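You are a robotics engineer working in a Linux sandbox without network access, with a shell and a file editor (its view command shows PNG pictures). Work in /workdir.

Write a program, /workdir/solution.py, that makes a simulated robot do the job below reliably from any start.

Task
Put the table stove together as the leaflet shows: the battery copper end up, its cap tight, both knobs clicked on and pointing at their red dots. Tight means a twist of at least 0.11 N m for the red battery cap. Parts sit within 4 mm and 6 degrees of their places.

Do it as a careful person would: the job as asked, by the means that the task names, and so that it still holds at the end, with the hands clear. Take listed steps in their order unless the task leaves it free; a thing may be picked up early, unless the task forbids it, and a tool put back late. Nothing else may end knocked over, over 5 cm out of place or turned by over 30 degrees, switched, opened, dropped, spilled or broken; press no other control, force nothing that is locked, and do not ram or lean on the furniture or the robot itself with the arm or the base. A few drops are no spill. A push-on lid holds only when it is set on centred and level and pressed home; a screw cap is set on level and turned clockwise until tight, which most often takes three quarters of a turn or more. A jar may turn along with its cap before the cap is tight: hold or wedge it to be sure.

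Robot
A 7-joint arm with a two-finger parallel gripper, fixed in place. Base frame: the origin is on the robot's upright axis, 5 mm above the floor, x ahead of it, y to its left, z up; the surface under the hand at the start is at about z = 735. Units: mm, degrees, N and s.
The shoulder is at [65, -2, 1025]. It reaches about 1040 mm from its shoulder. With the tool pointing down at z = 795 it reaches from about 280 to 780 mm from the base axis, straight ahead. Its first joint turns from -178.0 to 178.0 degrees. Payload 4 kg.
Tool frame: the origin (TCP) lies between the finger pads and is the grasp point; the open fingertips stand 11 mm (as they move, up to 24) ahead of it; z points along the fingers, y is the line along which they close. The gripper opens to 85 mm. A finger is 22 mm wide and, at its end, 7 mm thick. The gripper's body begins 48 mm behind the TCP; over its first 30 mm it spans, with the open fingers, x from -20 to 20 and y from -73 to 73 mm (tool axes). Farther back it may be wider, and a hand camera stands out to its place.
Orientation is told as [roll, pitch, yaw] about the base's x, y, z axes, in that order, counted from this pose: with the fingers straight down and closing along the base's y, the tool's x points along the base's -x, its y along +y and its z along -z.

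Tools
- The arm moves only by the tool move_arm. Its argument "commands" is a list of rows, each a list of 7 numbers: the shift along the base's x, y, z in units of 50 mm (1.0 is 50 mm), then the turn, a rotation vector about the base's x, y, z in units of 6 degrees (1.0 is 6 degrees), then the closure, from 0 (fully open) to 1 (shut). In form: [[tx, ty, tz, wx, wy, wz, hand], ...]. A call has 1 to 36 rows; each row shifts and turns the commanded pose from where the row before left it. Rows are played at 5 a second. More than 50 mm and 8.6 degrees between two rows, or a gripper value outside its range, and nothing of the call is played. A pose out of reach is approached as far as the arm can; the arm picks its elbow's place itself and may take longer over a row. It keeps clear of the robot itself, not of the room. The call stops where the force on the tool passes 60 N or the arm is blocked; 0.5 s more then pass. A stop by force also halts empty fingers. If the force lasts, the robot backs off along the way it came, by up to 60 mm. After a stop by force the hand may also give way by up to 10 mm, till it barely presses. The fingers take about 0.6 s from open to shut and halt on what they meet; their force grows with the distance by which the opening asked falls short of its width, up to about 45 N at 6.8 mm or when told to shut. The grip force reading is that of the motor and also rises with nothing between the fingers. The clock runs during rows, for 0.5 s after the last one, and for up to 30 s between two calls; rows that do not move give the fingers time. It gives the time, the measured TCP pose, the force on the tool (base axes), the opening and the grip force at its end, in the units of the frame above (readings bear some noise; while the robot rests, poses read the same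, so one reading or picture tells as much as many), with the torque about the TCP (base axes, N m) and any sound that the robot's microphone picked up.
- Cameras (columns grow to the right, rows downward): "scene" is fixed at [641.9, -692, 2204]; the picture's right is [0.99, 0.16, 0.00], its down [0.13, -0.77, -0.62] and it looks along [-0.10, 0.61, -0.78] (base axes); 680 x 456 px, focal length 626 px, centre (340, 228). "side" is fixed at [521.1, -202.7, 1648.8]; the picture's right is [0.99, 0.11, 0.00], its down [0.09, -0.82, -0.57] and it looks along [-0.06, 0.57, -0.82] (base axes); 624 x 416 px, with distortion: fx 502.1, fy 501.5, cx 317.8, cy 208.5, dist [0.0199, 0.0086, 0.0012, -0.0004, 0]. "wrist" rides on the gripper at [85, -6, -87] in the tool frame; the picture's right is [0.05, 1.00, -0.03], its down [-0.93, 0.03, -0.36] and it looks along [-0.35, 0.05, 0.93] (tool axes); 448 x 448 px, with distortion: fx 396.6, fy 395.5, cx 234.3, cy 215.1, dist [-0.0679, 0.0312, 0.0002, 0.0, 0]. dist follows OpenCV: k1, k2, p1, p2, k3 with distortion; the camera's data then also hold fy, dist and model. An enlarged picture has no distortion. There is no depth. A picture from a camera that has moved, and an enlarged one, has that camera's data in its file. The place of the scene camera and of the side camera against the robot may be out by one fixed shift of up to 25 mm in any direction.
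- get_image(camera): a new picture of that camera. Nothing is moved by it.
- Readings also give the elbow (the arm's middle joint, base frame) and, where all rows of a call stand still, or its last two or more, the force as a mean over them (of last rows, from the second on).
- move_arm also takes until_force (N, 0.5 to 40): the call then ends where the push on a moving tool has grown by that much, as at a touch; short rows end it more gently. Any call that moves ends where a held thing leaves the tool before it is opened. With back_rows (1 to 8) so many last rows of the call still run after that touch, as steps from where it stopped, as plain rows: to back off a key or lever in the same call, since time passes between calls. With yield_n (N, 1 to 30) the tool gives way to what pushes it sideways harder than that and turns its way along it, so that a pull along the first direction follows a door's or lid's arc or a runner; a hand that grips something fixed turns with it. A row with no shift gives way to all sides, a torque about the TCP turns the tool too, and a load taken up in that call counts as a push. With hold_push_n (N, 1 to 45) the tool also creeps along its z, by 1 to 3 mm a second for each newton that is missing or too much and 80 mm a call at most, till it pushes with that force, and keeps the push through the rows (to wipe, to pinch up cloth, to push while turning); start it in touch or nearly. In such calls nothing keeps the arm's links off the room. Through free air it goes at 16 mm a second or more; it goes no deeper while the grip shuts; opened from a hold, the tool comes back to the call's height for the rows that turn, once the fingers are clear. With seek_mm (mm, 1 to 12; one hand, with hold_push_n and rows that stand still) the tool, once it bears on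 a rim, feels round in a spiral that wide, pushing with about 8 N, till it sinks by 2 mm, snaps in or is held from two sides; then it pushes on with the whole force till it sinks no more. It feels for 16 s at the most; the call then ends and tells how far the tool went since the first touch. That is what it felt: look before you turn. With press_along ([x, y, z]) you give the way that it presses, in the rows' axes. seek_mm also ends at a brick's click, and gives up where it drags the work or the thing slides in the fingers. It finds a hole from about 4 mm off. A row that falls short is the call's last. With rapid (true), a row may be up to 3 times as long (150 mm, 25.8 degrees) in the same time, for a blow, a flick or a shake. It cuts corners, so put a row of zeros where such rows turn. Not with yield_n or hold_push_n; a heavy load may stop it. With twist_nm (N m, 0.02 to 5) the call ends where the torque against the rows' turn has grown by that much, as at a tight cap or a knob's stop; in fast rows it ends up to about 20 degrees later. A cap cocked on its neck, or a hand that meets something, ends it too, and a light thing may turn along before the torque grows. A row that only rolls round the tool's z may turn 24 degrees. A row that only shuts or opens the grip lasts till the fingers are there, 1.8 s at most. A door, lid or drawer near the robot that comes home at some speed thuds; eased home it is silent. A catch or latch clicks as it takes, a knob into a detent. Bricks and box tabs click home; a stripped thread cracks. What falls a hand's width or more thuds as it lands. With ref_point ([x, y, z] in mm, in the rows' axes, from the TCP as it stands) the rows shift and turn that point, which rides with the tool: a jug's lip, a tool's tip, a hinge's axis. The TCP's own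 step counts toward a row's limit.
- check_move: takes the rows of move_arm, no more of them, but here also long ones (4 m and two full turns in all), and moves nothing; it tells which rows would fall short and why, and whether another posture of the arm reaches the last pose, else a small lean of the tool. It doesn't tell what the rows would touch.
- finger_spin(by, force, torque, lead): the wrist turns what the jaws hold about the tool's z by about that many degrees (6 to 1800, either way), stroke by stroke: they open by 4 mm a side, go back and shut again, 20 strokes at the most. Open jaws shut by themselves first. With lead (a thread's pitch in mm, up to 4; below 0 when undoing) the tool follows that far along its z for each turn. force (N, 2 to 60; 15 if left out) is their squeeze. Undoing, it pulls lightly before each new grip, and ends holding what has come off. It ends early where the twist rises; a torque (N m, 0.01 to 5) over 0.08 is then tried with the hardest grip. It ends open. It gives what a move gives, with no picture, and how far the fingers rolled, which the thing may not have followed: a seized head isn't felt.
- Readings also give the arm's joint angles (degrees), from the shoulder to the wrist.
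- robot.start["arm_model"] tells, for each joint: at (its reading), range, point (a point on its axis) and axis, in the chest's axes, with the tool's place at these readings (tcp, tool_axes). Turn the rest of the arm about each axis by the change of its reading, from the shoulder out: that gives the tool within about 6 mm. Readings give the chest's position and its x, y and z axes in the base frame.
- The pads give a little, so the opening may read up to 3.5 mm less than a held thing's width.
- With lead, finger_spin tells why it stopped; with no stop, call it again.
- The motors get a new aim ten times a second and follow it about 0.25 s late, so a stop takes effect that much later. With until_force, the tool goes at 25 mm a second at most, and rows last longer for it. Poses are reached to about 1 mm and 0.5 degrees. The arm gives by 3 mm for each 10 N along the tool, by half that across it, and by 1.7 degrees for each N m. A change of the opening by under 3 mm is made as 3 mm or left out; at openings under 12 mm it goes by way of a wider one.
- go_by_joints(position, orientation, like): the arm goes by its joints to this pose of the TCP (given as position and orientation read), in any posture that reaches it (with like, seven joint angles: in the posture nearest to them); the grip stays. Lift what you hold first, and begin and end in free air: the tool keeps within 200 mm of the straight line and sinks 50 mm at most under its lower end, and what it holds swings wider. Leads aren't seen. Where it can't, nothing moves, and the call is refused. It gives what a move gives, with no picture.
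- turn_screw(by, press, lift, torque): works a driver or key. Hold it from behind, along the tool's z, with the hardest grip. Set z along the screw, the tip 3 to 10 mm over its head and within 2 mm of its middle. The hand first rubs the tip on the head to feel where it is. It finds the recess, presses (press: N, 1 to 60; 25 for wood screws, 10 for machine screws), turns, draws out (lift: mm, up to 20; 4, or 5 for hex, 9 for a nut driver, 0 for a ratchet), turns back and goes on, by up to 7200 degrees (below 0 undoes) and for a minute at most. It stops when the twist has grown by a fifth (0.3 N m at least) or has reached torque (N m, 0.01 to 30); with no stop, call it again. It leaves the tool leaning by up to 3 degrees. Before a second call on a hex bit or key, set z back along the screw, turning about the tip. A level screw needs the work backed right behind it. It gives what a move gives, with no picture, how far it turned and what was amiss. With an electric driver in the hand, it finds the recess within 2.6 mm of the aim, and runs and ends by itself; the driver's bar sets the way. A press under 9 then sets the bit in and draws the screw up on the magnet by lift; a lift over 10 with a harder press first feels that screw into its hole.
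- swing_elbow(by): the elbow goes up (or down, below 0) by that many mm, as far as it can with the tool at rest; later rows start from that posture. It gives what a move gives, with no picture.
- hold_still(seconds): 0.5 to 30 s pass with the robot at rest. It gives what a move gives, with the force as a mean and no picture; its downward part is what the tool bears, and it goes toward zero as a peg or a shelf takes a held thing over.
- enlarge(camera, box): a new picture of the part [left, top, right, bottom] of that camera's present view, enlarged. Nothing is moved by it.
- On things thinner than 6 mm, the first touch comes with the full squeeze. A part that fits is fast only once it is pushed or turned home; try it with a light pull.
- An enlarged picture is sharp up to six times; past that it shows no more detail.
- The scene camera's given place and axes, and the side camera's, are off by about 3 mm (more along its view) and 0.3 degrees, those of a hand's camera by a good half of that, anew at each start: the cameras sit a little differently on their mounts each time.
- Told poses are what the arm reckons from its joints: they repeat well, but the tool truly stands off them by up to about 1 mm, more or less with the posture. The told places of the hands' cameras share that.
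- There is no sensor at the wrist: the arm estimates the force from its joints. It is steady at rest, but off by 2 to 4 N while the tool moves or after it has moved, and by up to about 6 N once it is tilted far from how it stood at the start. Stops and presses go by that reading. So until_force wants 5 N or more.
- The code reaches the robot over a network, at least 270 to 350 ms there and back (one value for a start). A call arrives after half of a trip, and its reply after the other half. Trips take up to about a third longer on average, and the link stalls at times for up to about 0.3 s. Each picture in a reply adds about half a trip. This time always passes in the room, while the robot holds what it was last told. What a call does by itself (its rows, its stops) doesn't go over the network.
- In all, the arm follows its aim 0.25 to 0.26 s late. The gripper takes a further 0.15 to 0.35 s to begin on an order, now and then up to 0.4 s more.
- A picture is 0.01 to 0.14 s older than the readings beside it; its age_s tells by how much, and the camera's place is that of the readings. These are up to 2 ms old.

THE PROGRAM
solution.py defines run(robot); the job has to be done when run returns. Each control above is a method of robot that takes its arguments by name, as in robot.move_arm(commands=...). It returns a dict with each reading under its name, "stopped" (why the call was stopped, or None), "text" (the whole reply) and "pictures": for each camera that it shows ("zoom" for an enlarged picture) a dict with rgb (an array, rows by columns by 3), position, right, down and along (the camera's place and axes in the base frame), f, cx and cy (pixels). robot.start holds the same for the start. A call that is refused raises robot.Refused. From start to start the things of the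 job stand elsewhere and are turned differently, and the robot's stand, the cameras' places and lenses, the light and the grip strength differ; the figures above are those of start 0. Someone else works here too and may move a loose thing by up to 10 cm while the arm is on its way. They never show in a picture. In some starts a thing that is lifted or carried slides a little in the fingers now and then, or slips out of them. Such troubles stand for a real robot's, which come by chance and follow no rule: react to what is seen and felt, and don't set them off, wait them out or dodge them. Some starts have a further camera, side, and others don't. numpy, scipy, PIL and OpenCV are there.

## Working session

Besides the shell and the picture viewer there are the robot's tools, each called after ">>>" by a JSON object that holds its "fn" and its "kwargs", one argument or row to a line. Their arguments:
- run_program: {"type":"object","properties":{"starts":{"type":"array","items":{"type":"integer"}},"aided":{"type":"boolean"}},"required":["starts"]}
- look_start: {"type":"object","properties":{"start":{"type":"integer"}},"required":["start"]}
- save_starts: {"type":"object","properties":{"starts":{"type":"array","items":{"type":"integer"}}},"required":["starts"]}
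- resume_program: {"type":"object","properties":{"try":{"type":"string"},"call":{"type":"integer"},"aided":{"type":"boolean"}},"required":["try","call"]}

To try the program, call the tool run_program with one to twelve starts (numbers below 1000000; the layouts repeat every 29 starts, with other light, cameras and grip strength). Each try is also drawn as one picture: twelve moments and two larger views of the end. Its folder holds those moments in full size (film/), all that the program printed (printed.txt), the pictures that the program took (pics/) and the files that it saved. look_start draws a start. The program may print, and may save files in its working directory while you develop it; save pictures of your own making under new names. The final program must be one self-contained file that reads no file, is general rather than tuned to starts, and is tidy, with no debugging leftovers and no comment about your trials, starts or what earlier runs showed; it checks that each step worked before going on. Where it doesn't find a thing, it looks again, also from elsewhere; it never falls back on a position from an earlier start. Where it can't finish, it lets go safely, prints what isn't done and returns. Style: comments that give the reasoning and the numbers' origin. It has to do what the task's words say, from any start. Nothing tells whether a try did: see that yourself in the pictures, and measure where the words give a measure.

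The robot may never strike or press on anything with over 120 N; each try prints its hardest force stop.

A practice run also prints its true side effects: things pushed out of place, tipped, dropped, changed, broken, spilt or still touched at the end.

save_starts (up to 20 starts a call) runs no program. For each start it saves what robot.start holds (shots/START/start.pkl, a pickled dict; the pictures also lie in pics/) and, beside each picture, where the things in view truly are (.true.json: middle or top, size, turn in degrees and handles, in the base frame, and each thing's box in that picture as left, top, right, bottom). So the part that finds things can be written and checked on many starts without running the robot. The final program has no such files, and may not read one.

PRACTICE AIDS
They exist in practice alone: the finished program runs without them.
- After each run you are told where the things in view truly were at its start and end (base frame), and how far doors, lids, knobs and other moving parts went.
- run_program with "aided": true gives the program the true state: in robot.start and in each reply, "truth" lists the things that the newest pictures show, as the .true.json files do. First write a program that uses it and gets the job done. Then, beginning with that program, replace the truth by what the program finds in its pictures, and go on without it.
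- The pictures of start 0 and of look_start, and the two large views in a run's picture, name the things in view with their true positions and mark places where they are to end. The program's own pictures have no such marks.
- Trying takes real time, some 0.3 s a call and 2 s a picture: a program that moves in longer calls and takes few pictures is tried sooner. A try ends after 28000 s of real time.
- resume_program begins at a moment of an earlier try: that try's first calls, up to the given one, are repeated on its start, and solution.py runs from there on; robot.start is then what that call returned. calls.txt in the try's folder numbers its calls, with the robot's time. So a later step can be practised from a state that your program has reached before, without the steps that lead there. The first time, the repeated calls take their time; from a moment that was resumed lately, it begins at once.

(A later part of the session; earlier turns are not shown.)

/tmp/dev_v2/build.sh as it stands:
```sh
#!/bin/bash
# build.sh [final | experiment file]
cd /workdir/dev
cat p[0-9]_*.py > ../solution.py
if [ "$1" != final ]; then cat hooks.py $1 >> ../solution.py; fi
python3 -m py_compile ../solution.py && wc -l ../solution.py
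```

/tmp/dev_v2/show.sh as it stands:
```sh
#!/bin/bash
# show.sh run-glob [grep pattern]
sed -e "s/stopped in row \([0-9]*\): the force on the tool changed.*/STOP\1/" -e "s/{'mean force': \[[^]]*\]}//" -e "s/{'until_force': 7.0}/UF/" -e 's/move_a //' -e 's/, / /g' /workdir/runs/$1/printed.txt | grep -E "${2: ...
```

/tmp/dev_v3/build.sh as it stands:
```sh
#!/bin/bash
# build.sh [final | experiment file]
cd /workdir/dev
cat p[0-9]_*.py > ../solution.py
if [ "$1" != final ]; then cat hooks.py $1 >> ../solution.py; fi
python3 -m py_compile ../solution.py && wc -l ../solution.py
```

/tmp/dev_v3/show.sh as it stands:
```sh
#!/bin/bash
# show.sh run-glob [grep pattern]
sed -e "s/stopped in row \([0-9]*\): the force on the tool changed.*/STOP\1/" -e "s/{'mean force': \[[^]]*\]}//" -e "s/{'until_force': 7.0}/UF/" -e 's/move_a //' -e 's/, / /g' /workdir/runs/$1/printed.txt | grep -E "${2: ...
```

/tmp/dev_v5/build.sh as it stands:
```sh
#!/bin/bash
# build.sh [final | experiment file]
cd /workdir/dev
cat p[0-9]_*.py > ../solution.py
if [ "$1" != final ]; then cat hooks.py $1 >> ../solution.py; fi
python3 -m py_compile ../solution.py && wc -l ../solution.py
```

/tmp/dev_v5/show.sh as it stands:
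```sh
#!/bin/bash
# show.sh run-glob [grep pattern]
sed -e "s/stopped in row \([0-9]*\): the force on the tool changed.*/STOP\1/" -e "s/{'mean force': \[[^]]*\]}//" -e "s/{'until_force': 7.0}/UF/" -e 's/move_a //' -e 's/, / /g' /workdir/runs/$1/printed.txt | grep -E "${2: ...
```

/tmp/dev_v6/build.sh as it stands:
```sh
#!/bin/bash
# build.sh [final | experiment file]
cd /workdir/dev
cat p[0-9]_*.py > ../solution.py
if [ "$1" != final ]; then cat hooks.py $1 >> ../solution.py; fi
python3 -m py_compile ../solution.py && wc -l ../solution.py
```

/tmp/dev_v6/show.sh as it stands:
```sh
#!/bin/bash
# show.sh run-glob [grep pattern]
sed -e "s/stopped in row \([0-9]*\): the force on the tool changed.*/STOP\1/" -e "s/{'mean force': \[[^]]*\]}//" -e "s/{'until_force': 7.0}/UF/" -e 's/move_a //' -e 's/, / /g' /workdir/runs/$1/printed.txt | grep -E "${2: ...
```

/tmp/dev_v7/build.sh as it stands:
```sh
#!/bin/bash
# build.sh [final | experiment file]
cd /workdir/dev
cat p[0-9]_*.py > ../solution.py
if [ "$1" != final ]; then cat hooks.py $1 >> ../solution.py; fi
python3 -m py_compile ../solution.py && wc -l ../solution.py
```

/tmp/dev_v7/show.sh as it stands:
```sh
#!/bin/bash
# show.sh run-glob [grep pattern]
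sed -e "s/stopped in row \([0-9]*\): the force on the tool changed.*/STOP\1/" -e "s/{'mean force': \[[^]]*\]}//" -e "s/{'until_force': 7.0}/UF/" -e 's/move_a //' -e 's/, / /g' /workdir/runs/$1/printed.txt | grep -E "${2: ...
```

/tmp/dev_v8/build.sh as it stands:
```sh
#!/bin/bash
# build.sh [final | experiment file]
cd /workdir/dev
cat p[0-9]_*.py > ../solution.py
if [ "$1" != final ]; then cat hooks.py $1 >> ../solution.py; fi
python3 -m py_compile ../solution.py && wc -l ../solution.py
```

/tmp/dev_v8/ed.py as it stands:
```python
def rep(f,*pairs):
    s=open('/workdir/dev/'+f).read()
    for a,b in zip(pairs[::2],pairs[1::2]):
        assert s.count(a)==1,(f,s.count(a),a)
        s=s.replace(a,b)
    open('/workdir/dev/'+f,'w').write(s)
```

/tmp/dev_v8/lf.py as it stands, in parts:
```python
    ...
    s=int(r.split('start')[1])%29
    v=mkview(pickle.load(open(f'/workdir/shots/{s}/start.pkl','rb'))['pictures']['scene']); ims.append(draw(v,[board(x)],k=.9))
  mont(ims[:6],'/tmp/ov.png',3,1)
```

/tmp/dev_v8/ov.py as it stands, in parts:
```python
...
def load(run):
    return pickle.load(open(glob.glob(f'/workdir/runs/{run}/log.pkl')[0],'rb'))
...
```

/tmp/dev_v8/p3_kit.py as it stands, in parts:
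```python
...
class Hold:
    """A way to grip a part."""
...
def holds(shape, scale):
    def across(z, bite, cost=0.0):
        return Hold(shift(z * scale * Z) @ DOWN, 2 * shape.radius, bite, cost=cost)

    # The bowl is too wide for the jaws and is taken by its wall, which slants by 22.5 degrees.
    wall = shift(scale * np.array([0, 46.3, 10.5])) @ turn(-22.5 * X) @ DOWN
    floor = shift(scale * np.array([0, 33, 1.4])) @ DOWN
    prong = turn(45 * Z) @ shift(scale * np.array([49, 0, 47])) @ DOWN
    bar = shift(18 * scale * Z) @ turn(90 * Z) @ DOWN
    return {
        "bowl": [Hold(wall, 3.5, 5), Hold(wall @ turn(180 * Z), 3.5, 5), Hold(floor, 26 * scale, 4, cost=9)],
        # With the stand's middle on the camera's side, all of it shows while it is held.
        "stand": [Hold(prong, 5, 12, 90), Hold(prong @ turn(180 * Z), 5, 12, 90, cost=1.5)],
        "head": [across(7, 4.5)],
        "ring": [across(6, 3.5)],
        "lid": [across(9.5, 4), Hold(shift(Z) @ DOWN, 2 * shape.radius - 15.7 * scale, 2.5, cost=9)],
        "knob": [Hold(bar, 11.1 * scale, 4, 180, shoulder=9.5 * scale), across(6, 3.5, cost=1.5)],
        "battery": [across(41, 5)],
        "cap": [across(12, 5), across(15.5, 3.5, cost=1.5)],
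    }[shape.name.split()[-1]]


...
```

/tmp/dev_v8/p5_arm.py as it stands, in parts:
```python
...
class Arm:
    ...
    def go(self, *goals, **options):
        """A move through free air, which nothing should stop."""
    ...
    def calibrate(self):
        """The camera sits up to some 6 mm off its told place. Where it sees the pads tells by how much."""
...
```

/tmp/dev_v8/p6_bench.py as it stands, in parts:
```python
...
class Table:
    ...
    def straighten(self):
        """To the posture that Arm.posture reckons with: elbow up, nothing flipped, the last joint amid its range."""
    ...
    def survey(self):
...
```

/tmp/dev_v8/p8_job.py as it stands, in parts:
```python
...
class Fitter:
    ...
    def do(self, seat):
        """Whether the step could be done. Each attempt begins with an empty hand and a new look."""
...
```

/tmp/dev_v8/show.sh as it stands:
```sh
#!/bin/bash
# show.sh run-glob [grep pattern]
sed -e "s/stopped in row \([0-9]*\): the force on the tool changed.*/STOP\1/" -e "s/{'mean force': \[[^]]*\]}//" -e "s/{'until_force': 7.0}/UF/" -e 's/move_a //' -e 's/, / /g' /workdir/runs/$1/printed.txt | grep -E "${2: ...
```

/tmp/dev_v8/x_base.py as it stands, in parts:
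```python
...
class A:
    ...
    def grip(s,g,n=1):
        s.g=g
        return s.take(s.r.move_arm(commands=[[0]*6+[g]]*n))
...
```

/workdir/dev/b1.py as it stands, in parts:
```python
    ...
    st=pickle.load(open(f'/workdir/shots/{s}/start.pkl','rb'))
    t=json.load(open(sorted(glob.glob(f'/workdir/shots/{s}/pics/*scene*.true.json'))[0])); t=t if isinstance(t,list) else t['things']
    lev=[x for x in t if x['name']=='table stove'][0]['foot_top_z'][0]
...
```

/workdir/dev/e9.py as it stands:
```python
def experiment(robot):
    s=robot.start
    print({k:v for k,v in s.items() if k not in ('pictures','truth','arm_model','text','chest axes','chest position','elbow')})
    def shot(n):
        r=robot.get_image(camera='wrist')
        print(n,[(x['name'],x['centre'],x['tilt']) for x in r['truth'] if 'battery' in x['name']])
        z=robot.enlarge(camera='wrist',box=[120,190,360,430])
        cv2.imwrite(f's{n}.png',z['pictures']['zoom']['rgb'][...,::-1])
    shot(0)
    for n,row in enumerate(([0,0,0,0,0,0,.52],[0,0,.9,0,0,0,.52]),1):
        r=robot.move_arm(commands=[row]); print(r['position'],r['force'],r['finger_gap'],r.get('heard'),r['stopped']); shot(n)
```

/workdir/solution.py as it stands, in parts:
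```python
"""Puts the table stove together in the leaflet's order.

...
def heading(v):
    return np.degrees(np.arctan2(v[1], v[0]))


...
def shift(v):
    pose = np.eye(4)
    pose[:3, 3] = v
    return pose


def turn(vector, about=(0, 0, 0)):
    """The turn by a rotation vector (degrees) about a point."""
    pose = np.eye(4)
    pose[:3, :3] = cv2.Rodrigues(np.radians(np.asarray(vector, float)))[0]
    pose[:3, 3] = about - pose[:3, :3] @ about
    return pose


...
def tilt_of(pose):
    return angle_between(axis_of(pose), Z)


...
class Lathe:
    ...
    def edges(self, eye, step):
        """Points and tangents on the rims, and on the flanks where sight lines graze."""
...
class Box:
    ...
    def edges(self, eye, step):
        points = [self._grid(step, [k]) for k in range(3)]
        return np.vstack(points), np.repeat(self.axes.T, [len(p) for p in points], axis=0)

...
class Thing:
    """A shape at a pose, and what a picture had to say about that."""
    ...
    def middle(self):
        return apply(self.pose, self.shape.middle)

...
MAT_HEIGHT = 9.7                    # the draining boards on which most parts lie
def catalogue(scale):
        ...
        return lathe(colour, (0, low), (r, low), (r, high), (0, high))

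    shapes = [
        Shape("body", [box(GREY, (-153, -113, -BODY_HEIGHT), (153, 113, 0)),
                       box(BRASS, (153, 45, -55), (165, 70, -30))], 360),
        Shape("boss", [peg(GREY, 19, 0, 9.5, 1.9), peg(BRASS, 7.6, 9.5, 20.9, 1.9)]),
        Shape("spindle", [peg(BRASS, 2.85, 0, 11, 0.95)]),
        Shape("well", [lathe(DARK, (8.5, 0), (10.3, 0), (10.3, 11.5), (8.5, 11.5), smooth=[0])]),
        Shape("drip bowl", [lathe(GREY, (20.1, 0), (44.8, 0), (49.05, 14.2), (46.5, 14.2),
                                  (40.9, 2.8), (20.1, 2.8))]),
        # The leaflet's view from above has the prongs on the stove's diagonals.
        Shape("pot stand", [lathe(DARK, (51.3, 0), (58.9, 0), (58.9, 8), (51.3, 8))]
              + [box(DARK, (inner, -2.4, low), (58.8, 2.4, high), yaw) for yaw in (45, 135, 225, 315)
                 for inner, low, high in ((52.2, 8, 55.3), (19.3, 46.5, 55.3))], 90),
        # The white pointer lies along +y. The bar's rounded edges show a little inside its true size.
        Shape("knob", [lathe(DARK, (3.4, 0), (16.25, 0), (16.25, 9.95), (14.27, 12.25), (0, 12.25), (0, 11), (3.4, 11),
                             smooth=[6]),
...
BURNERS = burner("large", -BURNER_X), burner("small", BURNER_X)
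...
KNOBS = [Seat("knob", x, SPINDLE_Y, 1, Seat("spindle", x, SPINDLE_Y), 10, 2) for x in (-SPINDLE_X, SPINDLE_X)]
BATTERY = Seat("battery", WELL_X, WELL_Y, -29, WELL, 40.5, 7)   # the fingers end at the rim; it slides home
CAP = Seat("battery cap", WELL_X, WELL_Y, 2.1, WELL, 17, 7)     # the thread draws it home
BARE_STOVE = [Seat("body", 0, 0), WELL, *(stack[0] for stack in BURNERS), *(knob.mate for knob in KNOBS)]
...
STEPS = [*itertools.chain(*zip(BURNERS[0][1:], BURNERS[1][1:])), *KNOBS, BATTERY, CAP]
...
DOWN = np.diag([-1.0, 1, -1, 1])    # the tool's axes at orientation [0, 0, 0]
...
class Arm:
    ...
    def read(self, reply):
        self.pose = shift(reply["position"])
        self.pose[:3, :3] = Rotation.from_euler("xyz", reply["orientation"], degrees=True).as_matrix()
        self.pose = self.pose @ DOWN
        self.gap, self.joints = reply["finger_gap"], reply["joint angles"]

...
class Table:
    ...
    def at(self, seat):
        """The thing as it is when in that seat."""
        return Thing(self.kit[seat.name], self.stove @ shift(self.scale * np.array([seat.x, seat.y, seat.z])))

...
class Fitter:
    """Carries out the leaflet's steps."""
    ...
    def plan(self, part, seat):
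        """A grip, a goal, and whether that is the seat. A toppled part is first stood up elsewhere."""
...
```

```bash
cd /workdir/dev && ls e*.py; for f in e6.py e7.py e8.py; do echo "--- $f"; cat $f; done; cat s1.py | head -60; cat p2_solids.py | sed -n 1,400p | grep -n "class \|def \|self\.[a-z_]* =" 
```

```text
e1.py
e10.py
e2.py
e3.py
e4.py
e5.py
e6.py
e7.py
e8.py
e9.py
ed.py
--- e6.py
def experiment(robot):
    fitter = Fitter(robot)
    fitter.arm.calibrate()
    try: fitter.table.straighten()
    except Trouble as e: print(e)
    print('JOINTS', fitter.arm.joints)
    fitter.recover()
    fitter.table.overlook(-29, -42, 590, 2)
    print('JOINTS', fitter.arm.joints)
--- e7.py
def _upset(self, seat, final):
    part = self.table.locate(seat); shape = part.shape; spot = self.free_spot(part)
    if tilt_of(part.pose) > final - 60: return True
    target = 90 if tilt_of(part.pose) < 45 else 180
    def goals(grip):
        closing, tipping = grip.tool[:3, 1], 0.8 * heading((shape.middle[2], shape.radius))
        for tilt in ((-90, 90) if target == 90 else 180 + np.linspace(-tipping, tipping, 9)):
            pose = turn(tilt * closing) @ shift(-shape.middle)
            pose = shift(-Thing(shape, pose).foot * Z) @ pose
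            drop = max(grip.too_low(pose, 0), 0)
            if (pose @ grip.tool)[2, 2] < -0.2 and drop < (10 if target == 180 else 12):
                for yaw in range(0, 360, 30):
                    yield shift(spot + drop * Z) @ turn(yaw * Z) @ pose, drop / 4 + abs(abs(tilt) - target) / 20
    cost, grip, goal = best_transfer(self.table, part, goals)
    print('UPSET', seat.name, target, 'cost %.1f' % cost)
    if grip:
        self.pick(part, grip); self.set_aside(goal)

def experiment(robot):
    fitter = Fitter(robot); fitter.arm.calibrate(); fitter.table.straighten(); fitter.table.survey()
    for k, seat in enumerate(STEPS):
        kind = seat.name.split()[-1]
        if kind in ('head', 'lid', 'knob', 'cap'):
            for _ in range(2 if TARGET == 180 else 1):
                try:
                    fitter.recover()
                    if _upset(fitter, seat, TARGET): break
                except Trouble as e: print('UPSET failed', e)
        if not fitter.do(seat):
            print('FAILED', seat.name); return
    print('ALL DONE')
TARGET = 180
--- e8.py
def experiment(robot):
    f=Fitter(robot); f.arm.calibrate(); t=f.table
    print('J',np.round(f.arm.joints))
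    try: t.straighten()
    except Trouble as e: print('REFUSED',e)
    print('J',np.round(f.arm.joints))
    try: t.overlook(29,42,590,1)
    except Trouble as e: print('TROUBLE',e)
from lf import *
def offline(run):
    L=load(run); s=int(run.split('start')[1])
    class R: pass
    r=R(); r.start=pickle.load(open(f'/workdir/shots/{s if s<32 else s%29}/start.pkl','rb'))
    F=Fitter(r); F.table.travel=lambda *a:None
    return L,F
if __name__=='__main__':
  ims=[]
  for run in sys.argv[1:]:
    L,F=offline(run); t=F.table; V=[getview(L,n) for n in (0,1)]; it=iter(V); F.arm.panorama=lambda:next(it)
    t0=time.time(); b=t.find_leaflet()[0]; x=leaflet(L)
    print(run,'%.1fs'%(time.time()-t0),b.shape.solids[0].high-b.shape.solids[0].low,b.outline[:,2].min().round(),b.outline[:,2].max().round(),'tilt %.0f'%tilt_of(b.pose))
    ims.append(draw(V[0],[b],k=.5))
  mont(ims,'/tmp/ov.png',4,1)
9:class Lathe:
12:    def __init__(self, colour, outline, smooth=(), scale=1.0):
13:        self.colour = colour
14:        self.a = np.array(outline) * scale
15:        self.b = np.roll(self.a, -1, axis=0)
16:        self.normal = unit(self.b - self.a)[:, ::-1] * [1, -1]
17:        self.rims = np.array([p for k, p in enumerate(self.a) if p[0] > 0 and k not in smooth])
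18:        self.faces = (self.a[:, 0] > 0) | (self.b[:, 0] > 0)
21:    def circles(rims, step):
28:    def edges(self, eye, step):
41:    def spots(self, step):
49:    def hides(self, eye, points):
67:    def distance(self, points):
78:class Box:
81:    def __init__(self, colour, low, high, yaw=0, scale=1.0):
82:        self.colour = colour
83:        self.low, self.high = np.minimum(low, high) * scale, np.maximum(low, high) * scale
84:        self.axes = turn(Z * yaw)[:3, :3]
86:    def _ticks(self, axis, step):
90:    def _grid(self, step, running):
94:    def edges(self, eye, step):
98:    def spots(self, step):
101:    def corners(self):
104:    def hides(self, eye, points):
111:    def distance(self, points):
117:class Shape:
122:    def __init__(self, name, solids, period=0):
123:        self.name, self.solids, self.period = name, solids, period
124:        self.outline = np.vstack([s.edges(1e4 * Z, 2.0)[0] for s in solids])
125:        self.radius = norm(self.outline[:, :2], axis=1).max()
126:        self.height = self.outline[:, 2].max()
127:        self.middle = Z * (self.outline[:, 2].min() + self.height) / 2
128:        self.extent = norm(self.outline - self.middle, axis=1).max()
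130:        self.spots = np.vstack(spots)
131:        self.colours = np.repeat([s.colour for s in solids], [len(p) for p in spots])
132:        self._aspects = {}
134:    def hides(self, eye, points):
137:    def edges(self, eye, step):
144:    def aspect(self, eye):
158:class Thing:
170:    def middle(self):
174:    def outline(self):
178:    def foot(self):
181:    def moved(self, motion):
184:    def hides(self, eye, points):
191:    def distance(self, points, far=25.0):
```

```bash
cd /workdir/dev && export OMP_NUM_THREADS=1 OPENBLAS_NUM_THREADS=1 && cat lf.py | head -30 && cat > w1.py <<'EOF'
# offline: parts that lie against the stove's wall -- can a plan be made?
import sys,pickle,time,importlib.util,json,glob
import numpy as np
spec=importlib.util.spec_from_file_location('sol',sys.argv[1]); S=importlib.util.module_from_spec(spec); sys.modules['sol']=S; spec.loader.exec_module(S)
globals().update({k:v for k,v in vars(S).items() if not k.startswith('__')})
def one(s):
    class R: pass
    r=R(); r.start=pickle.load(open(f'/workdir/shots/{s}/start.pkl','rb'))
    F=Fitter(r); t=F.table
    tr=json.load(open(sorted(glob.glob(f'/workdir/shots/{s}/pics/*scene*.true.json'))[0]))
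    tr=tr if isinstance(tr,list) else tr['things']
    st=[x for x in tr if x['name']=='table stove'][0]
    c=np.array(st['centre'],float); t.level=c[2]-40; t.stove=shift([c[0],c[1],t.level+59])@turn(st['yaw']*Z); t.doubted=False
    t.bearing=heading(c-F.arm.shoulder)
    pts=np.array([x['centre'] for x in tr if 'board' not in x['name'] and 'leaflet' not in x['name'] and 'centre' in x],float)
    t.workplace=ConvexHull(np.vstack([F.arm.shoulder,t.at(BARE_STOVE[0]).outline,pts])[:,:2]).equations
    b=[x for x in tr if x['name']=='drip bowl']
    F.vacated=[Thing(t.kit['drip bowl'],shift([*x['centre'][:2],t.level+MAT_HEIGHT])) for x in b]
    F.arm.joints=[t.bearing,20,0,80,0,80,0]
    out=[]
    for seat,tilt in ((CAP,90),(BATTERY,90),(KNOBS[1],90),(BURNERS[0][3],90),(BURNERS[0][2],90),(CAP,180),(BURNERS[0][3],0),(BURNERS[1][4],180)):
        t.fitted=STEPS[:STEPS.index(seat)]; sh=t.kit[seat.name]; res=''
        for (x,y,n) in ((0,-113,-90),(153,-60,0),(-153,-60,180),(153,-113,0),(100,113,90)):
            nv=turn(n*Z)[:3,0]
            pose=turn(n*Z)@turn(tilt*X)@shift(-sh.middle)
            pose=shift(-Thing(sh,pose).foot*Z)@pose
            part=Thing(sh,t.stove@shift(np.array([x,y,-59.])+nv*(sh.radius+.3))@pose); t.loose=[part]
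            t0=time.time()
            try:
                g,goal,direct=F.plan(part,seat); res+=f" {'D' if direct else 'a'}w{g.width:.0f}l{180-tilt_of(part.pose@g.tool):.0f}t{tilt_of(goal):.0f}".ljust(13)
            except Trouble: res+=' ---'.ljust(13)
        out.append(f'{s} {seat.name:18s}{tilt:4d} {res}')
    return '\n'.join(out)
from multiprocessing import Pool
with Pool(4) as p: print('\n'.join(p.map(one,list(map(int,sys.argv[2:])))))
EOF
./build.sh final; cp ../solution.py /tmp/v8.py; nproc; time timeout 560 python3 w1.py /tmp/v8.py 20 0
```

```text
from ov import *
def leaflet(L):
    for d in L['views']:
        for x in d['truth']:
            if 'leaflet' in x['name']: return x
def board(x,lean=22):
    w,d,h=x['size']; sl=h/np.cos(np.radians(lean))
    return Thing(Shape('leaf',[Box(GREY,(-w/2,0,0),(w/2,3,sl))],360),shift([*x['centre'][:2],x['foot_top_z'][0]])@turn(x['yaw']*Z)@shift(-d/2*Y)@turn(-lean*X))
def poses(L):
    for n,c,a,p0,p1,gap in L['calls']:
        if c=='move_arm':
            p=p0
            for r in a['commands']:
                p=shift(np.array(r[:3])*50)@turn(np.array(r[3:6])*6,origin(p))@p
                yield n,p,gap
def clearance(L):
    x=leaflet(L)
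    if not x: return None
    b=board(x); P=apply(b.pose,b.shape.solids[0].spots(8)); out={}
    for n,p,g in poses(L):
        if norm(P-origin(p),axis=1).min()<220: out[n]=min(out.get(n,99),Thing(hand_shape(round(g)),p).distance(P,99.).min())
    return sorted((round(float(d)),n) for n,d in out.items())[:4]
if __name__=='__main__':
  ims=[]
  for r in sys.argv[1:]:
    L=load(r); x=leaflet(L); print(r,x,clearance(L))
    s=int(r.split('start')[1])%29
    v=mkview(pickle.load(open(f'/workdir/shots/{s}/start.pkl','rb'))['pictures']['scene']); ims.append(draw(v,[board(x)],k=.9))
  mont(ims[:6],'/tmp/ov.png',3,1)
1720 ../solution.py
1
20 battery cap         90  ---          ---          ---          ---          ---         
20 battery             90  ---          ---          ---          aw13l36t3    ---         
20 knob                90  ---          ---          ---          ---          ---         
20 large flame ring    90  ---          ---          ---          ---          ---         
20 large burner head   90  ---          ---          ---          ---          ---         
20 battery cap        180  aw29l36t90   aw29l54t90   aw29l54t90   aw29l36t90   ---         
20 large flame ring     0  Dw53l0t0     Dw53l6t0     Dw53l0t0     Dw53l0t0     Dw53l0t0    
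20 small burner lid   180  aw28l30t90   aw28l54t90   aw28l48t90   aw28l42t90   ---         
0 battery cap         90  ---          ---          ---          ---          ---         
0 battery             90  ---          ---          ---          aw13l36t3    ---         
0 knob                90  ---          ---          ---          ---          ---         
0 large flame ring    90  ---          ---          ---          ---          ---         
0 large burner head   90  ---          ---          ---          ---          ---         
0 battery cap        180  aw29l36t90   aw29l54t90   aw29l54t90   aw29l36t90   ---         
0 large flame ring     0  Dw53l0t0     Dw53l6t0     Dw53l6t0     Dw53l0t0     Dw53l0t0    
0 small burner lid   180  aw28l36t90   aw28l48t90   aw28l48t90   aw28l42t90   ---         
real	0m44.925s
user	1m27.852s
sys	0m0.087s
```

```bash
cd /workdir/dev && export OMP_NUM_THREADS=1 OPENBLAS_NUM_THREADS=1 && python3 - <<'EOF'
from ed import rep
rep('p3_kit.py',
'''    bar = shift(18 * scale * Z) @ turn(90 * Z) @ DOWN
    return {
''','''    bar = shift(18 * scale * Z) @ turn(90 * Z) @ DOWN
    # A part that has rolled up against something leaves room for the fingers only at its two ends.
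    ends = Hold(shift(shape.middle) @ turn(90 * X), shape.height, 4, 30, cost=9)
    return {
''',
'''        "head": [across(7, 4.5)],
        "ring": [across(6, 3.5)],
        "lid": [across(9.5, 4), Hold(shift(Z) @ DOWN, 2 * shape.radius - 15.7 * scale, 2.5, cost=9)],
        "knob": [Hold(bar, 11.1 * scale, 4, 180, shoulder=9.5 * scale), across(6, 3.5, cost=1.5)],
        "battery": [across(41, 5)],
        "cap": [across(12, 5), across(15.5, 3.5, cost=1.5)],
''','''        "head": [across(7, 4.5), ends],
        "ring": [across(6, 3.5), ends],
        "lid": [across(9.5, 4), Hold(shift(Z) @ DOWN, 2 * shape.radius - 15.7 * scale, 2.5, cost=9), ends],
        "knob": [Hold(bar, 11.1 * scale, 4, 180, shoulder=9.5 * scale), across(6, 3.5, cost=1.5), ends],
        "battery": [across(41, 5), ends],
        "cap": [across(12, 5), across(15.5, 3.5, cost=1.5), ends],
''')
rep('p8_job.py',
'''        closing, tipping = grip.tool[:3, 1], 0.8 * heading((shape.middle[2], shape.radius))
        for tilt in (-90, *np.linspace(-tipping, tipping, 9), 90):
            pose = turn(tilt * closing) @ shift(-shape.middle)
''','''        sideways, closing = grip.tool[:3, :2].T
        hinge = sideways if abs(closing[2]) > 0.9 else closing  # held by its ends, a part can only be laid down
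        tipping = 0.8 * heading((shape.middle[2], shape.radius))
        for tilt in (-90, *np.linspace(-tipping, tipping, 9), 90):
            pose = turn(tilt * hinge) @ shift(-shape.middle)
''')
EOF
./build.sh final; cp ../solution.py /tmp/v9.py; time timeout 560 python3 w1.py /tmp/v9.py 20 0 5 11
```

```text
1724 ../solution.py
20 battery cap         90  ---          aw21l6t43    aw21l6t43    aw21l6t43    aw21l6t43   
20 battery             90  ---          ---          ---          aw13l36t3    ---         
20 knob                90  aw24l30t42   aw24l6t42    aw24l6t42    aw24l6t42    aw24l6t42   
20 large flame ring    90  aw11l30t47   aw11l0t47    aw11l0t47    aw11l0t47    aw11l0t47   
20 large burner head   90  aw18l30t43   aw18l0t43    aw18l0t43    aw18l0t43    aw18l0t43   
20 battery cap        180  aw29l36t90   aw29l54t90   aw29l54t90   aw29l36t90   ---         
20 large flame ring     0  Dw53l0t0     Dw53l6t0     Dw53l0t0     Dw53l0t0     Dw53l0t0    
20 small burner lid   180  aw28l30t90   aw28l54t90   aw28l48t90   aw28l42t90   ---         
0 battery cap         90  ---          aw21l6t43    aw21l6t43    aw21l6t43    aw21l6t43   
0 battery             90  ---          ---          ---          aw13l36t3    ---         
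0 knob                90  aw24l30t42   aw24l6t42    aw24l6t42    aw24l6t42    aw24l6t42   
0 large flame ring    90  aw11l30t47   aw11l0t47    aw11l0t47    aw11l0t47    aw11l0t47   
0 large burner head   90  aw18l30t43   aw18l0t43    aw18l0t43    aw18l0t43    aw18l0t43   
0 battery cap        180  aw29l36t90   aw29l54t90   aw29l54t90   aw29l36t90   ---         
0 large flame ring     0  Dw53l0t0     Dw53l6t0     Dw53l6t0     Dw53l0t0     Dw53l0t0    
0 small burner lid   180  aw28l36t90   aw28l48t90   aw28l48t90   aw28l42t90   ---         
5 battery cap         90  ---          aw21l6t43    aw21l6t43    aw21l6t43    ---         
5 battery             90  ---          ---          ---          Dw13l54t0    ---         
5 knob                90  aw24l30t42   aw24l6t42    aw24l6t42    aw24l6t42    ---         
5 large flame ring    90  aw11l30t47   aw11l0t47    aw11l0t47    aw11l0t47    aw11l0t47   
5 large burner head   90  aw18l30t43   aw18l0t43    aw18l0t43    aw18l0t43    aw18l0t43   
5 battery cap        180  aw29l36t90   aw29l54t90   aw29l42t90   aw29l36t90   ---         
5 large flame ring     0  Dw53l0t0     Dw53l6t0     Dw53l6t0     Dw53l0t0     Dw53l0t0    
5 small burner lid   180  aw28l36t90   aw28l48t90   aw28l42t90   aw28l42t90   ---         
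11 battery cap         90  aw21l6t43    aw21l6t43    aw21l6t43    aw21l6t43    aw21l6t43   
11 battery             90  ---          ---          ---          aw13l15t90   ---         
11 knob                90  aw24l0t42    aw24l6t42    aw24l6t42    aw24l6t42    aw24l6t42   
11 large flame ring    90  aw11l6t47    aw11l0t47    aw11l0t47    aw11l0t47    aw11l6t47   
11 large burner head   90  aw18l6t43    aw18l0t43    aw18l0t43    aw18l0t43    aw18l6t43   
11 battery cap        180  ---          aw29l42t90   aw29l36t90   ---          aw29l36t90  
11 large flame ring     0  Dw53l0t0     Dw53l0t0     Dw53l6t0     Dw53l0t0     Dw53l6t0    
11 small burner lid   180  ---          aw28l42t90   aw28l36t90   aw28l42t90   aw28l36t90  
real	2m46.225s
user	5m26.806s
sys	0m0.133s
```

```bash
cd /workdir/dev && export OMP_NUM_THREADS=1 OPENBLAS_NUM_THREADS=1 && python3 - <<'EOF'
from ed import rep
rep('p3_kit.py',
'''    # A part that has rolled up against something leaves room for the fingers only at its two ends.
    ends = Hold(shift(shape.middle) @ turn(90 * X), shape.height, 4, 30, cost=9)
''','''    # A part that has rolled against a wall leaves room only at its two ends, a slim one only for the pads' edges.
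    ends = [Hold(shift(shape.middle + x * X) @ turn(90 * X), shape.height, 4, 60, 9 + abs(x) / 8) for x in (-8, 0, 8)]
''')
s=open('p3_kit.py').read().replace(', ends],',', *ends],'); open('p3_kit.py','w').write(s)
rep('p8_job.py',
'''        sideways, closing = grip.tool[:3, :2].T
        hinge = sideways if abs(closing[2]) > 0.9 else closing  # held by its ends, a part can only be laid down
        tipping = 0.8 * heading((shape.middle[2], shape.radius))
        for tilt in (-90, *np.linspace(-tipping, tipping, 9), 90):
''','''        tipping = 0.8 * heading((shape.middle[2], shape.radius))
        hinge, tilts = grip.tool[:3, 1], np.linspace(-tipping, tipping, 9)
        if abs(hinge[2]) > 0.9:     # held by its ends, the part would stand on a finger
            hinge, tilts = grip.tool[:3, 0], []
        for tilt in (-90, *tilts, 90):
''')
EOF
./build.sh final; cp ../solution.py /tmp/v9.py; sed -i 's/,(CAP,180),(BURNERS\[0\]\[3\],0),(BURNERS\[1\]\[4\],180))/)/' w1.py; time timeout 560 python3 w1.py /tmp/v9.py 20 0 5 11
```

```text
1725 ../solution.py
20 battery cap         90  aw21l24t90   aw21l6t90    aw21l6t90    aw21l6t90    aw21l6t90   
20 battery             90  aw48l30t90   aw48l6t90    aw48l6t90    aw13l36t3    aw48l6t90   
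20 knob                90  aw24l24t90   aw24l0t90    aw24l0t90    aw24l0t90    aw24l6t90   
20 large flame ring    90  aw11l24t90   aw11l0t90    aw11l0t90    aw11l0t90    aw11l0t90   
20 large burner head   90  aw18l24t90   aw18l0t90    aw18l0t90    aw18l0t90    aw18l0t90   
0 battery cap         90  aw21l24t90   aw21l6t90    aw21l6t90    aw21l6t90    aw21l6t90   
0 battery             90  aw48l36t90   aw48l6t90    aw48l6t90    aw13l36t3    aw48l6t90   
0 knob                90  aw24l24t90   aw24l0t90    aw24l0t90    aw24l0t90    aw24l6t90   
0 large flame ring    90  aw11l24t90   aw11l0t90    aw11l0t90    aw11l0t90    aw11l0t90   
0 large burner head   90  aw18l24t90   aw18l0t90    aw18l0t90    aw18l0t90    aw18l0t90   
5 battery cap         90  aw21l30t90   aw21l6t90    aw21l6t90    aw21l6t90    aw21l0t90   
5 battery             90  aw48l36t90   aw48l6t90    aw48l6t90    Dw13l54t0    ---         
5 knob                90  aw24l30t90   aw24l0t90    aw24l0t90    aw24l0t90    aw24l0t90   
5 large flame ring    90  aw11l30t90   aw11l0t90    aw11l0t90    aw11l0t90    aw11l0t90   
5 large burner head   90  aw18l30t90   aw18l0t90    aw18l0t90    aw18l0t90    aw18l0t90   
11 battery cap         90  aw21l0t90    aw21l6t90    aw21l6t90    aw21l6t90    aw21l6t90   
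11 battery             90  aw48l6t90    aw48l6t90    aw48l6t90    aw13l15t90   aw48l6t90   
11 knob                90  aw24l0t90    aw24l0t90    aw24l0t90    aw24l0t90    aw24l6t90   
11 large flame ring    90  aw11l6t90    aw11l0t90    aw11l0t90    aw11l0t90    aw11l6t90   
11 large burner head   90  aw18l6t90    aw18l0t90    aw18l0t90    aw18l0t90    aw18l6t90   
real	1m41.979s
user	3m20.941s
sys	0m0.131s
```

```bash
cd /workdir/dev && cat > e11.py <<'EOF'
def experiment(robot):
    f=Fitter(robot); t=f.table
    f.arm.go(shift(100*Z)@f.arm.pose)
    f.arm.calibrate(); t.straighten()
    t.fitted=list(STEPS[:-1]); f.clicked=list(KNOBS)
    t.survey()
    pts=np.array([[-35,671,0],[261,817,0],[813,429,0],[679,216,0],[633,133,0],f.arm.shoulder],float)
    t.workplace=ConvexHull(pts[:,:2]).equations
    f.vacated=[Thing(t.kit[n],shift([x,y,t.level+MAT_HEIGHT])) for n,x,y in (('drip bowl',679,216),('drip bowl',-35,671),('small flame ring',558,282),('large flame ring',110,577),('battery cap',633,133))]
    print('RESULT',f.do(CAP))
EOF
./build.sh e11.py
```

```text
1815 ../solution.py
```

>>> {"fn": "resume_program", "kwargs": {
  "try": "038_start339",
  "call": 350,
  "aided": true
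}}

```text
start 339: the program ran to its end; ended at 647 s after 0 calls; force stops 0; side effects: none; picture: runs/043_start339/film.png
truly, at the start (base frame, mm): table stove middle [351.0, 463.0, 783.0], turned -38.0 degrees; drip bowl middle [-35.0, 671.0, 759.0], turned 162.0 degrees; large burner head middle [261.0, 817.0, 752.0], turned -50.0 degrees; large flame ring middle [110.0, 577.0, 758.0], turned 98.0 degrees; large burner lid middle [224.0, 624.0, 759.0], turned 98.0 degrees; iron pot stand middle [117.0, 762.0, 780.0], turned -126.0 degrees; drip bowl middle [679.0, 216.0, 759.0], turned 145.0 degrees; small burner head middle [606.0, 493.0, 761.0], turned -169.0 degrees; small flame ring middle [558.0, 282.0, 758.0], turned -14.0 degrees; small burner lid middle [598.0, 377.0, 759.0], turned 141.0 degrees; iron pot stand middle [813.0, 429.0, 777.0], turned -114.0 degrees; battery middle [604.0, 228.0, 776.0], turned 179.0 degrees; stove knob middle [98.0, 476.0, 764.0], turned -94.0 degrees; stove knob middle [479.0, 217.0, 764.0], turned 151.0 degrees; red battery cap middle [633.0, 133.0, 763.0], turned 70.0 degrees; grey draining board middle [634.0, 298.0, 748.0], turned -31.0 degrees
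truly, at the end (base frame, mm): table stove middle [351.0, 463.0, 783.0], turned -38.0 degrees; drip bowl middle [311.0, 530.0, 809.0], turned 127.0 degrees; large burner head middle [311.0, 531.0, 820.0], turned -27.0 degrees; large flame ring middle [311.0, 532.0, 830.0], turned 90.0 degrees; large burner lid middle [311.0, 532.0, 837.0], turned 90.0 degrees; iron pot stand middle [311.0, 531.0, 829.0], turned -128.0 degrees; drip bowl middle [427.0, 440.0, 809.0], turned -164.0 degrees; small burner head middle [427.0, 440.0, 820.0], turned -176.0 degrees; small flame ring middle [428.0, 440.0, 830.0], turned 8.0 degrees; small burner lid middle [428.0, 440.0, 837.0], turned 163.0 degrees; iron pot stand middle [427.0, 440.0, 829.0], turned -128.0 degrees; battery middle [399.0, 332.0, 797.0], turned -160.0 degrees; stove knob middle [266.0, 426.0, 815.0], turned -38.0 degrees; stove knob middle [336.0, 371.0, 815.0], turned -38.0 degrees; red battery cap middle [413.0, 269.0, 758.0], turned 131.0 degrees; grey draining board middle [634.0, 298.0, 748.0], turned -31.0 degrees
                                                                                                                                                                                                                                                                                                                                                                                                                                                                                                                                                                                                                                                                                                                                                                                                                                                                                                                                                                                                                                                                                                                                                                                                                                                                                                                                                    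                                                                                                                                                                                                                                                                                                                                                                                                                                                                                                                                                                                                                                                                                                                                                                                                                                                                                                                                                                                                                                                                                                                                                                                                                 
 END calls 0 t 0 cpu 0 mem 80
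```

```bash
cd /workdir/dev; ./show.sh 043_start339 '^[A-Za-z>]|plan|stove|parts' 200
```

```text
Traceback (most recent call last):
KeyError: 'wrist'
```

```bash
cd /workdir/dev && python3 - <<'EOF'
s=open('e11.py').read().replace("    f=Fitter(robot); t=f.table\n","""    for c in ('wrist','scene'): robot.start['pictures'][c]=robot.get_image(camera=c)['pictures'][c]
    if 'arm_model' not in robot.start: robot.start['arm_model']=MODEL
    f=Fitter(robot); t=f.table
""")
import pickle
m=pickle.load(open('/workdir/shots/20/start.pkl','rb'))['arm_model']
open('e11.py','w').write(s+'MODEL='+repr(m)+'\n')
EOF
./build.sh e11.py
```

```text
1818 ../solution.py
```

>>> {"fn": "resume_program", "kwargs": {
  "try": "038_start339",
  "call": 350,
  "aided": true
}}

```text
start 339: the program ran to its end; ended at 1144 s after 325 calls; force stops 0; side effects: none; picture: runs/044_start339/film.png
truly, at the start (base frame, mm): table stove middle [351.0, 463.0, 783.0], turned -38.0 degrees; drip bowl middle [-35.0, 671.0, 759.0], turned 162.0 degrees; large burner head middle [261.0, 817.0, 752.0], turned -50.0 degrees; large flame ring middle [110.0, 577.0, 758.0], turned 98.0 degrees; large burner lid middle [224.0, 624.0, 759.0], turned 98.0 degrees; iron pot stand middle [117.0, 762.0, 780.0], turned -126.0 degrees; drip bowl middle [679.0, 216.0, 759.0], turned 145.0 degrees; small burner head middle [606.0, 493.0, 761.0], turned -169.0 degrees; small flame ring middle [558.0, 282.0, 758.0], turned -14.0 degrees; small burner lid middle [598.0, 377.0, 759.0], turned 141.0 degrees; iron pot stand middle [813.0, 429.0, 777.0], turned -114.0 degrees; battery middle [604.0, 228.0, 776.0], turned 179.0 degrees; stove knob middle [98.0, 476.0, 764.0],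 turned -94.0 degrees; stove knob middle [479.0, 217.0, 764.0], turned 151.0 degrees; red battery cap middle [633.0, 133.0, 763.0], turned 70.0 degrees; grey draining board middle [634.0, 298.0, 748.0], turned -31.0 degrees
truly, at the end (base frame, mm): table stove middle [351.0, 463.0, 783.0], turned -38.0 degrees; drip bowl middle [311.0, 530.0, 809.0], turned 127.0 degrees; large burner head middle [311.0, 531.0, 820.0], turned -27.0 degrees; large flame ring middle [311.0, 532.0, 830.0], turned 90.0 degrees; large burner lid middle [311.0, 532.0, 837.0], turned 90.0 degrees; iron pot stand middle [311.0, 531.0, 829.0], turned -128.0 degrees; drip bowl middle [427.0, 439.0, 809.0], turned -164.0 degrees; small burner head middle [427.0, 439.0, 820.0], turned -176.0 degrees; small flame ring middle [428.0, 440.0, 830.0], turned 8.0 degrees; small burner lid middle [428.0, 440.0, 837.0], turned 163.0 degrees; iron pot stand middle [427.0, 440.0, 829.0], turned -128.0 degrees; stove knob middle [266.0, 426.0, 815.0], turned -38.0 degrees; stove knob middle [336.0, 371.0, 815.0], turned -38.0 degrees; red battery cap middle [399.0, 331.0, 814.0], turned -20.0 degrees; grey draining board middle [634.0, 298.0, 748.0], turned -31.0 degrees; table stove leaflet middle [576.0, 729.0, 870.0], turned -42.0 degrees
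                                                                                                                                                                                                                                                                                                                                                                                                                                                                                                                                                                                                                                                                                                                                                                                                                                                                                                                                                                                                                                                                                                                                                                                                                                                                                                                                                                                                                                                                                                                                                                                                                                                                                                                                                                                                                                                                                                                                                                                                                                                                                                                                                                                                                                                                                                                                                                                                                                                                                                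                                                            
 END calls 323 t 1143.4 cpu 39 mem 529
```

```bash
cd /workdir/dev; ./show.sh 044_start339 '^[A-Za-z>]|plan|stove \[|parts' 200
```

```text
> calibrate #1
> find_stove  #45
  stove [351.6 463.6 799. ] -38.1 3.3s
> find_leaflet #45
> measure_stove #55
  stove [351.5 463.  800.1] -38.1 scale 1.0043 level 740.8 [{'name': 'table stove' 'centre': [351.0 463.0 783.0] 'size': [304.0 224.0 80.0] 'yaw': -38.0 'tilt': 0 'foot_top_z': [743.0 823.0]}]
> list_parts  #61
  1 parts 1.8s [('battery cap' [410.0 272.0 750.0] 0.7 91)]
> do battery cap #61
battery cap: the battery cap wasn't found
> find_stove  #121
  stove [351.9 463.4 800.1] -38.0 5.8s
> measure_stove #121
  stove [351.5 463.9 800.1] -38.1 scale 1.0043 level 740.8 [{'name': 'table stove' 'centre': [351.0 463.0 783.0] 'size': [304.0 224.0 80.0] 'yaw': -38.0 'tilt': 0 'foot_top_z': [743.0 823.0]}]
> list_parts  #127
  1 parts 2.3s [('battery cap' [410.0 272.0 751.0] 0.69 91)]
> plan  #131
  plan 3.0s ('cost 10.12' 'width 21.0' 'lean pick 7 drop 0' array([-11.4 -20.1  10.5]))
> set_aside  #136
> plan  #144
  plan 1.8s ('cost 1.94' 'width 29.3' 'lean pick 8 drop 41' array([-18.8   0.   12.5]))
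> set_aside  #149
> find_stove  #195
  stove [351.7 463.4 800.1] -37.9 3.3s
> measure_stove #195
  stove [351.5 463.1 800.1] -38.2 scale 1.0043 level 740.8 [{'name': 'table stove' 'centre': [351.0 463.0 783.0] 'size': [304.0 224.0 80.0] 'yaw': -38.0 'tilt': 0 'foot_top_z': [743.0 823.0]}]
> list_parts  #201
  1 parts 1.4s [('battery cap' [669.0 228.0 758.0] 0.81 1)]
> plan  #205
  plan 1.3s ('cost 0.00' 'width 29.3' 'lean pick 0 drop 0' array([-0.  -0.  30.8]))
battery cap: the arm stopped in row 10: the held thing left the tool; the commanded pose is now the measured one
> plan  #219
  plan 1.6s ('cost 0.00' 'width 29.3' 'lean pick 0 drop 0' array([ 0.   0.  30.8]))
battery cap: the battery cap is no longer where it was
> plan  #230
  plan 1.6s ('cost 0.00' 'width 29.3' 'lean pick 0 drop 0' array([-0.   0.  30.8]))
> screw_tight  #244
The battery cap is tight at 0.36 N m.
RESULT True
```

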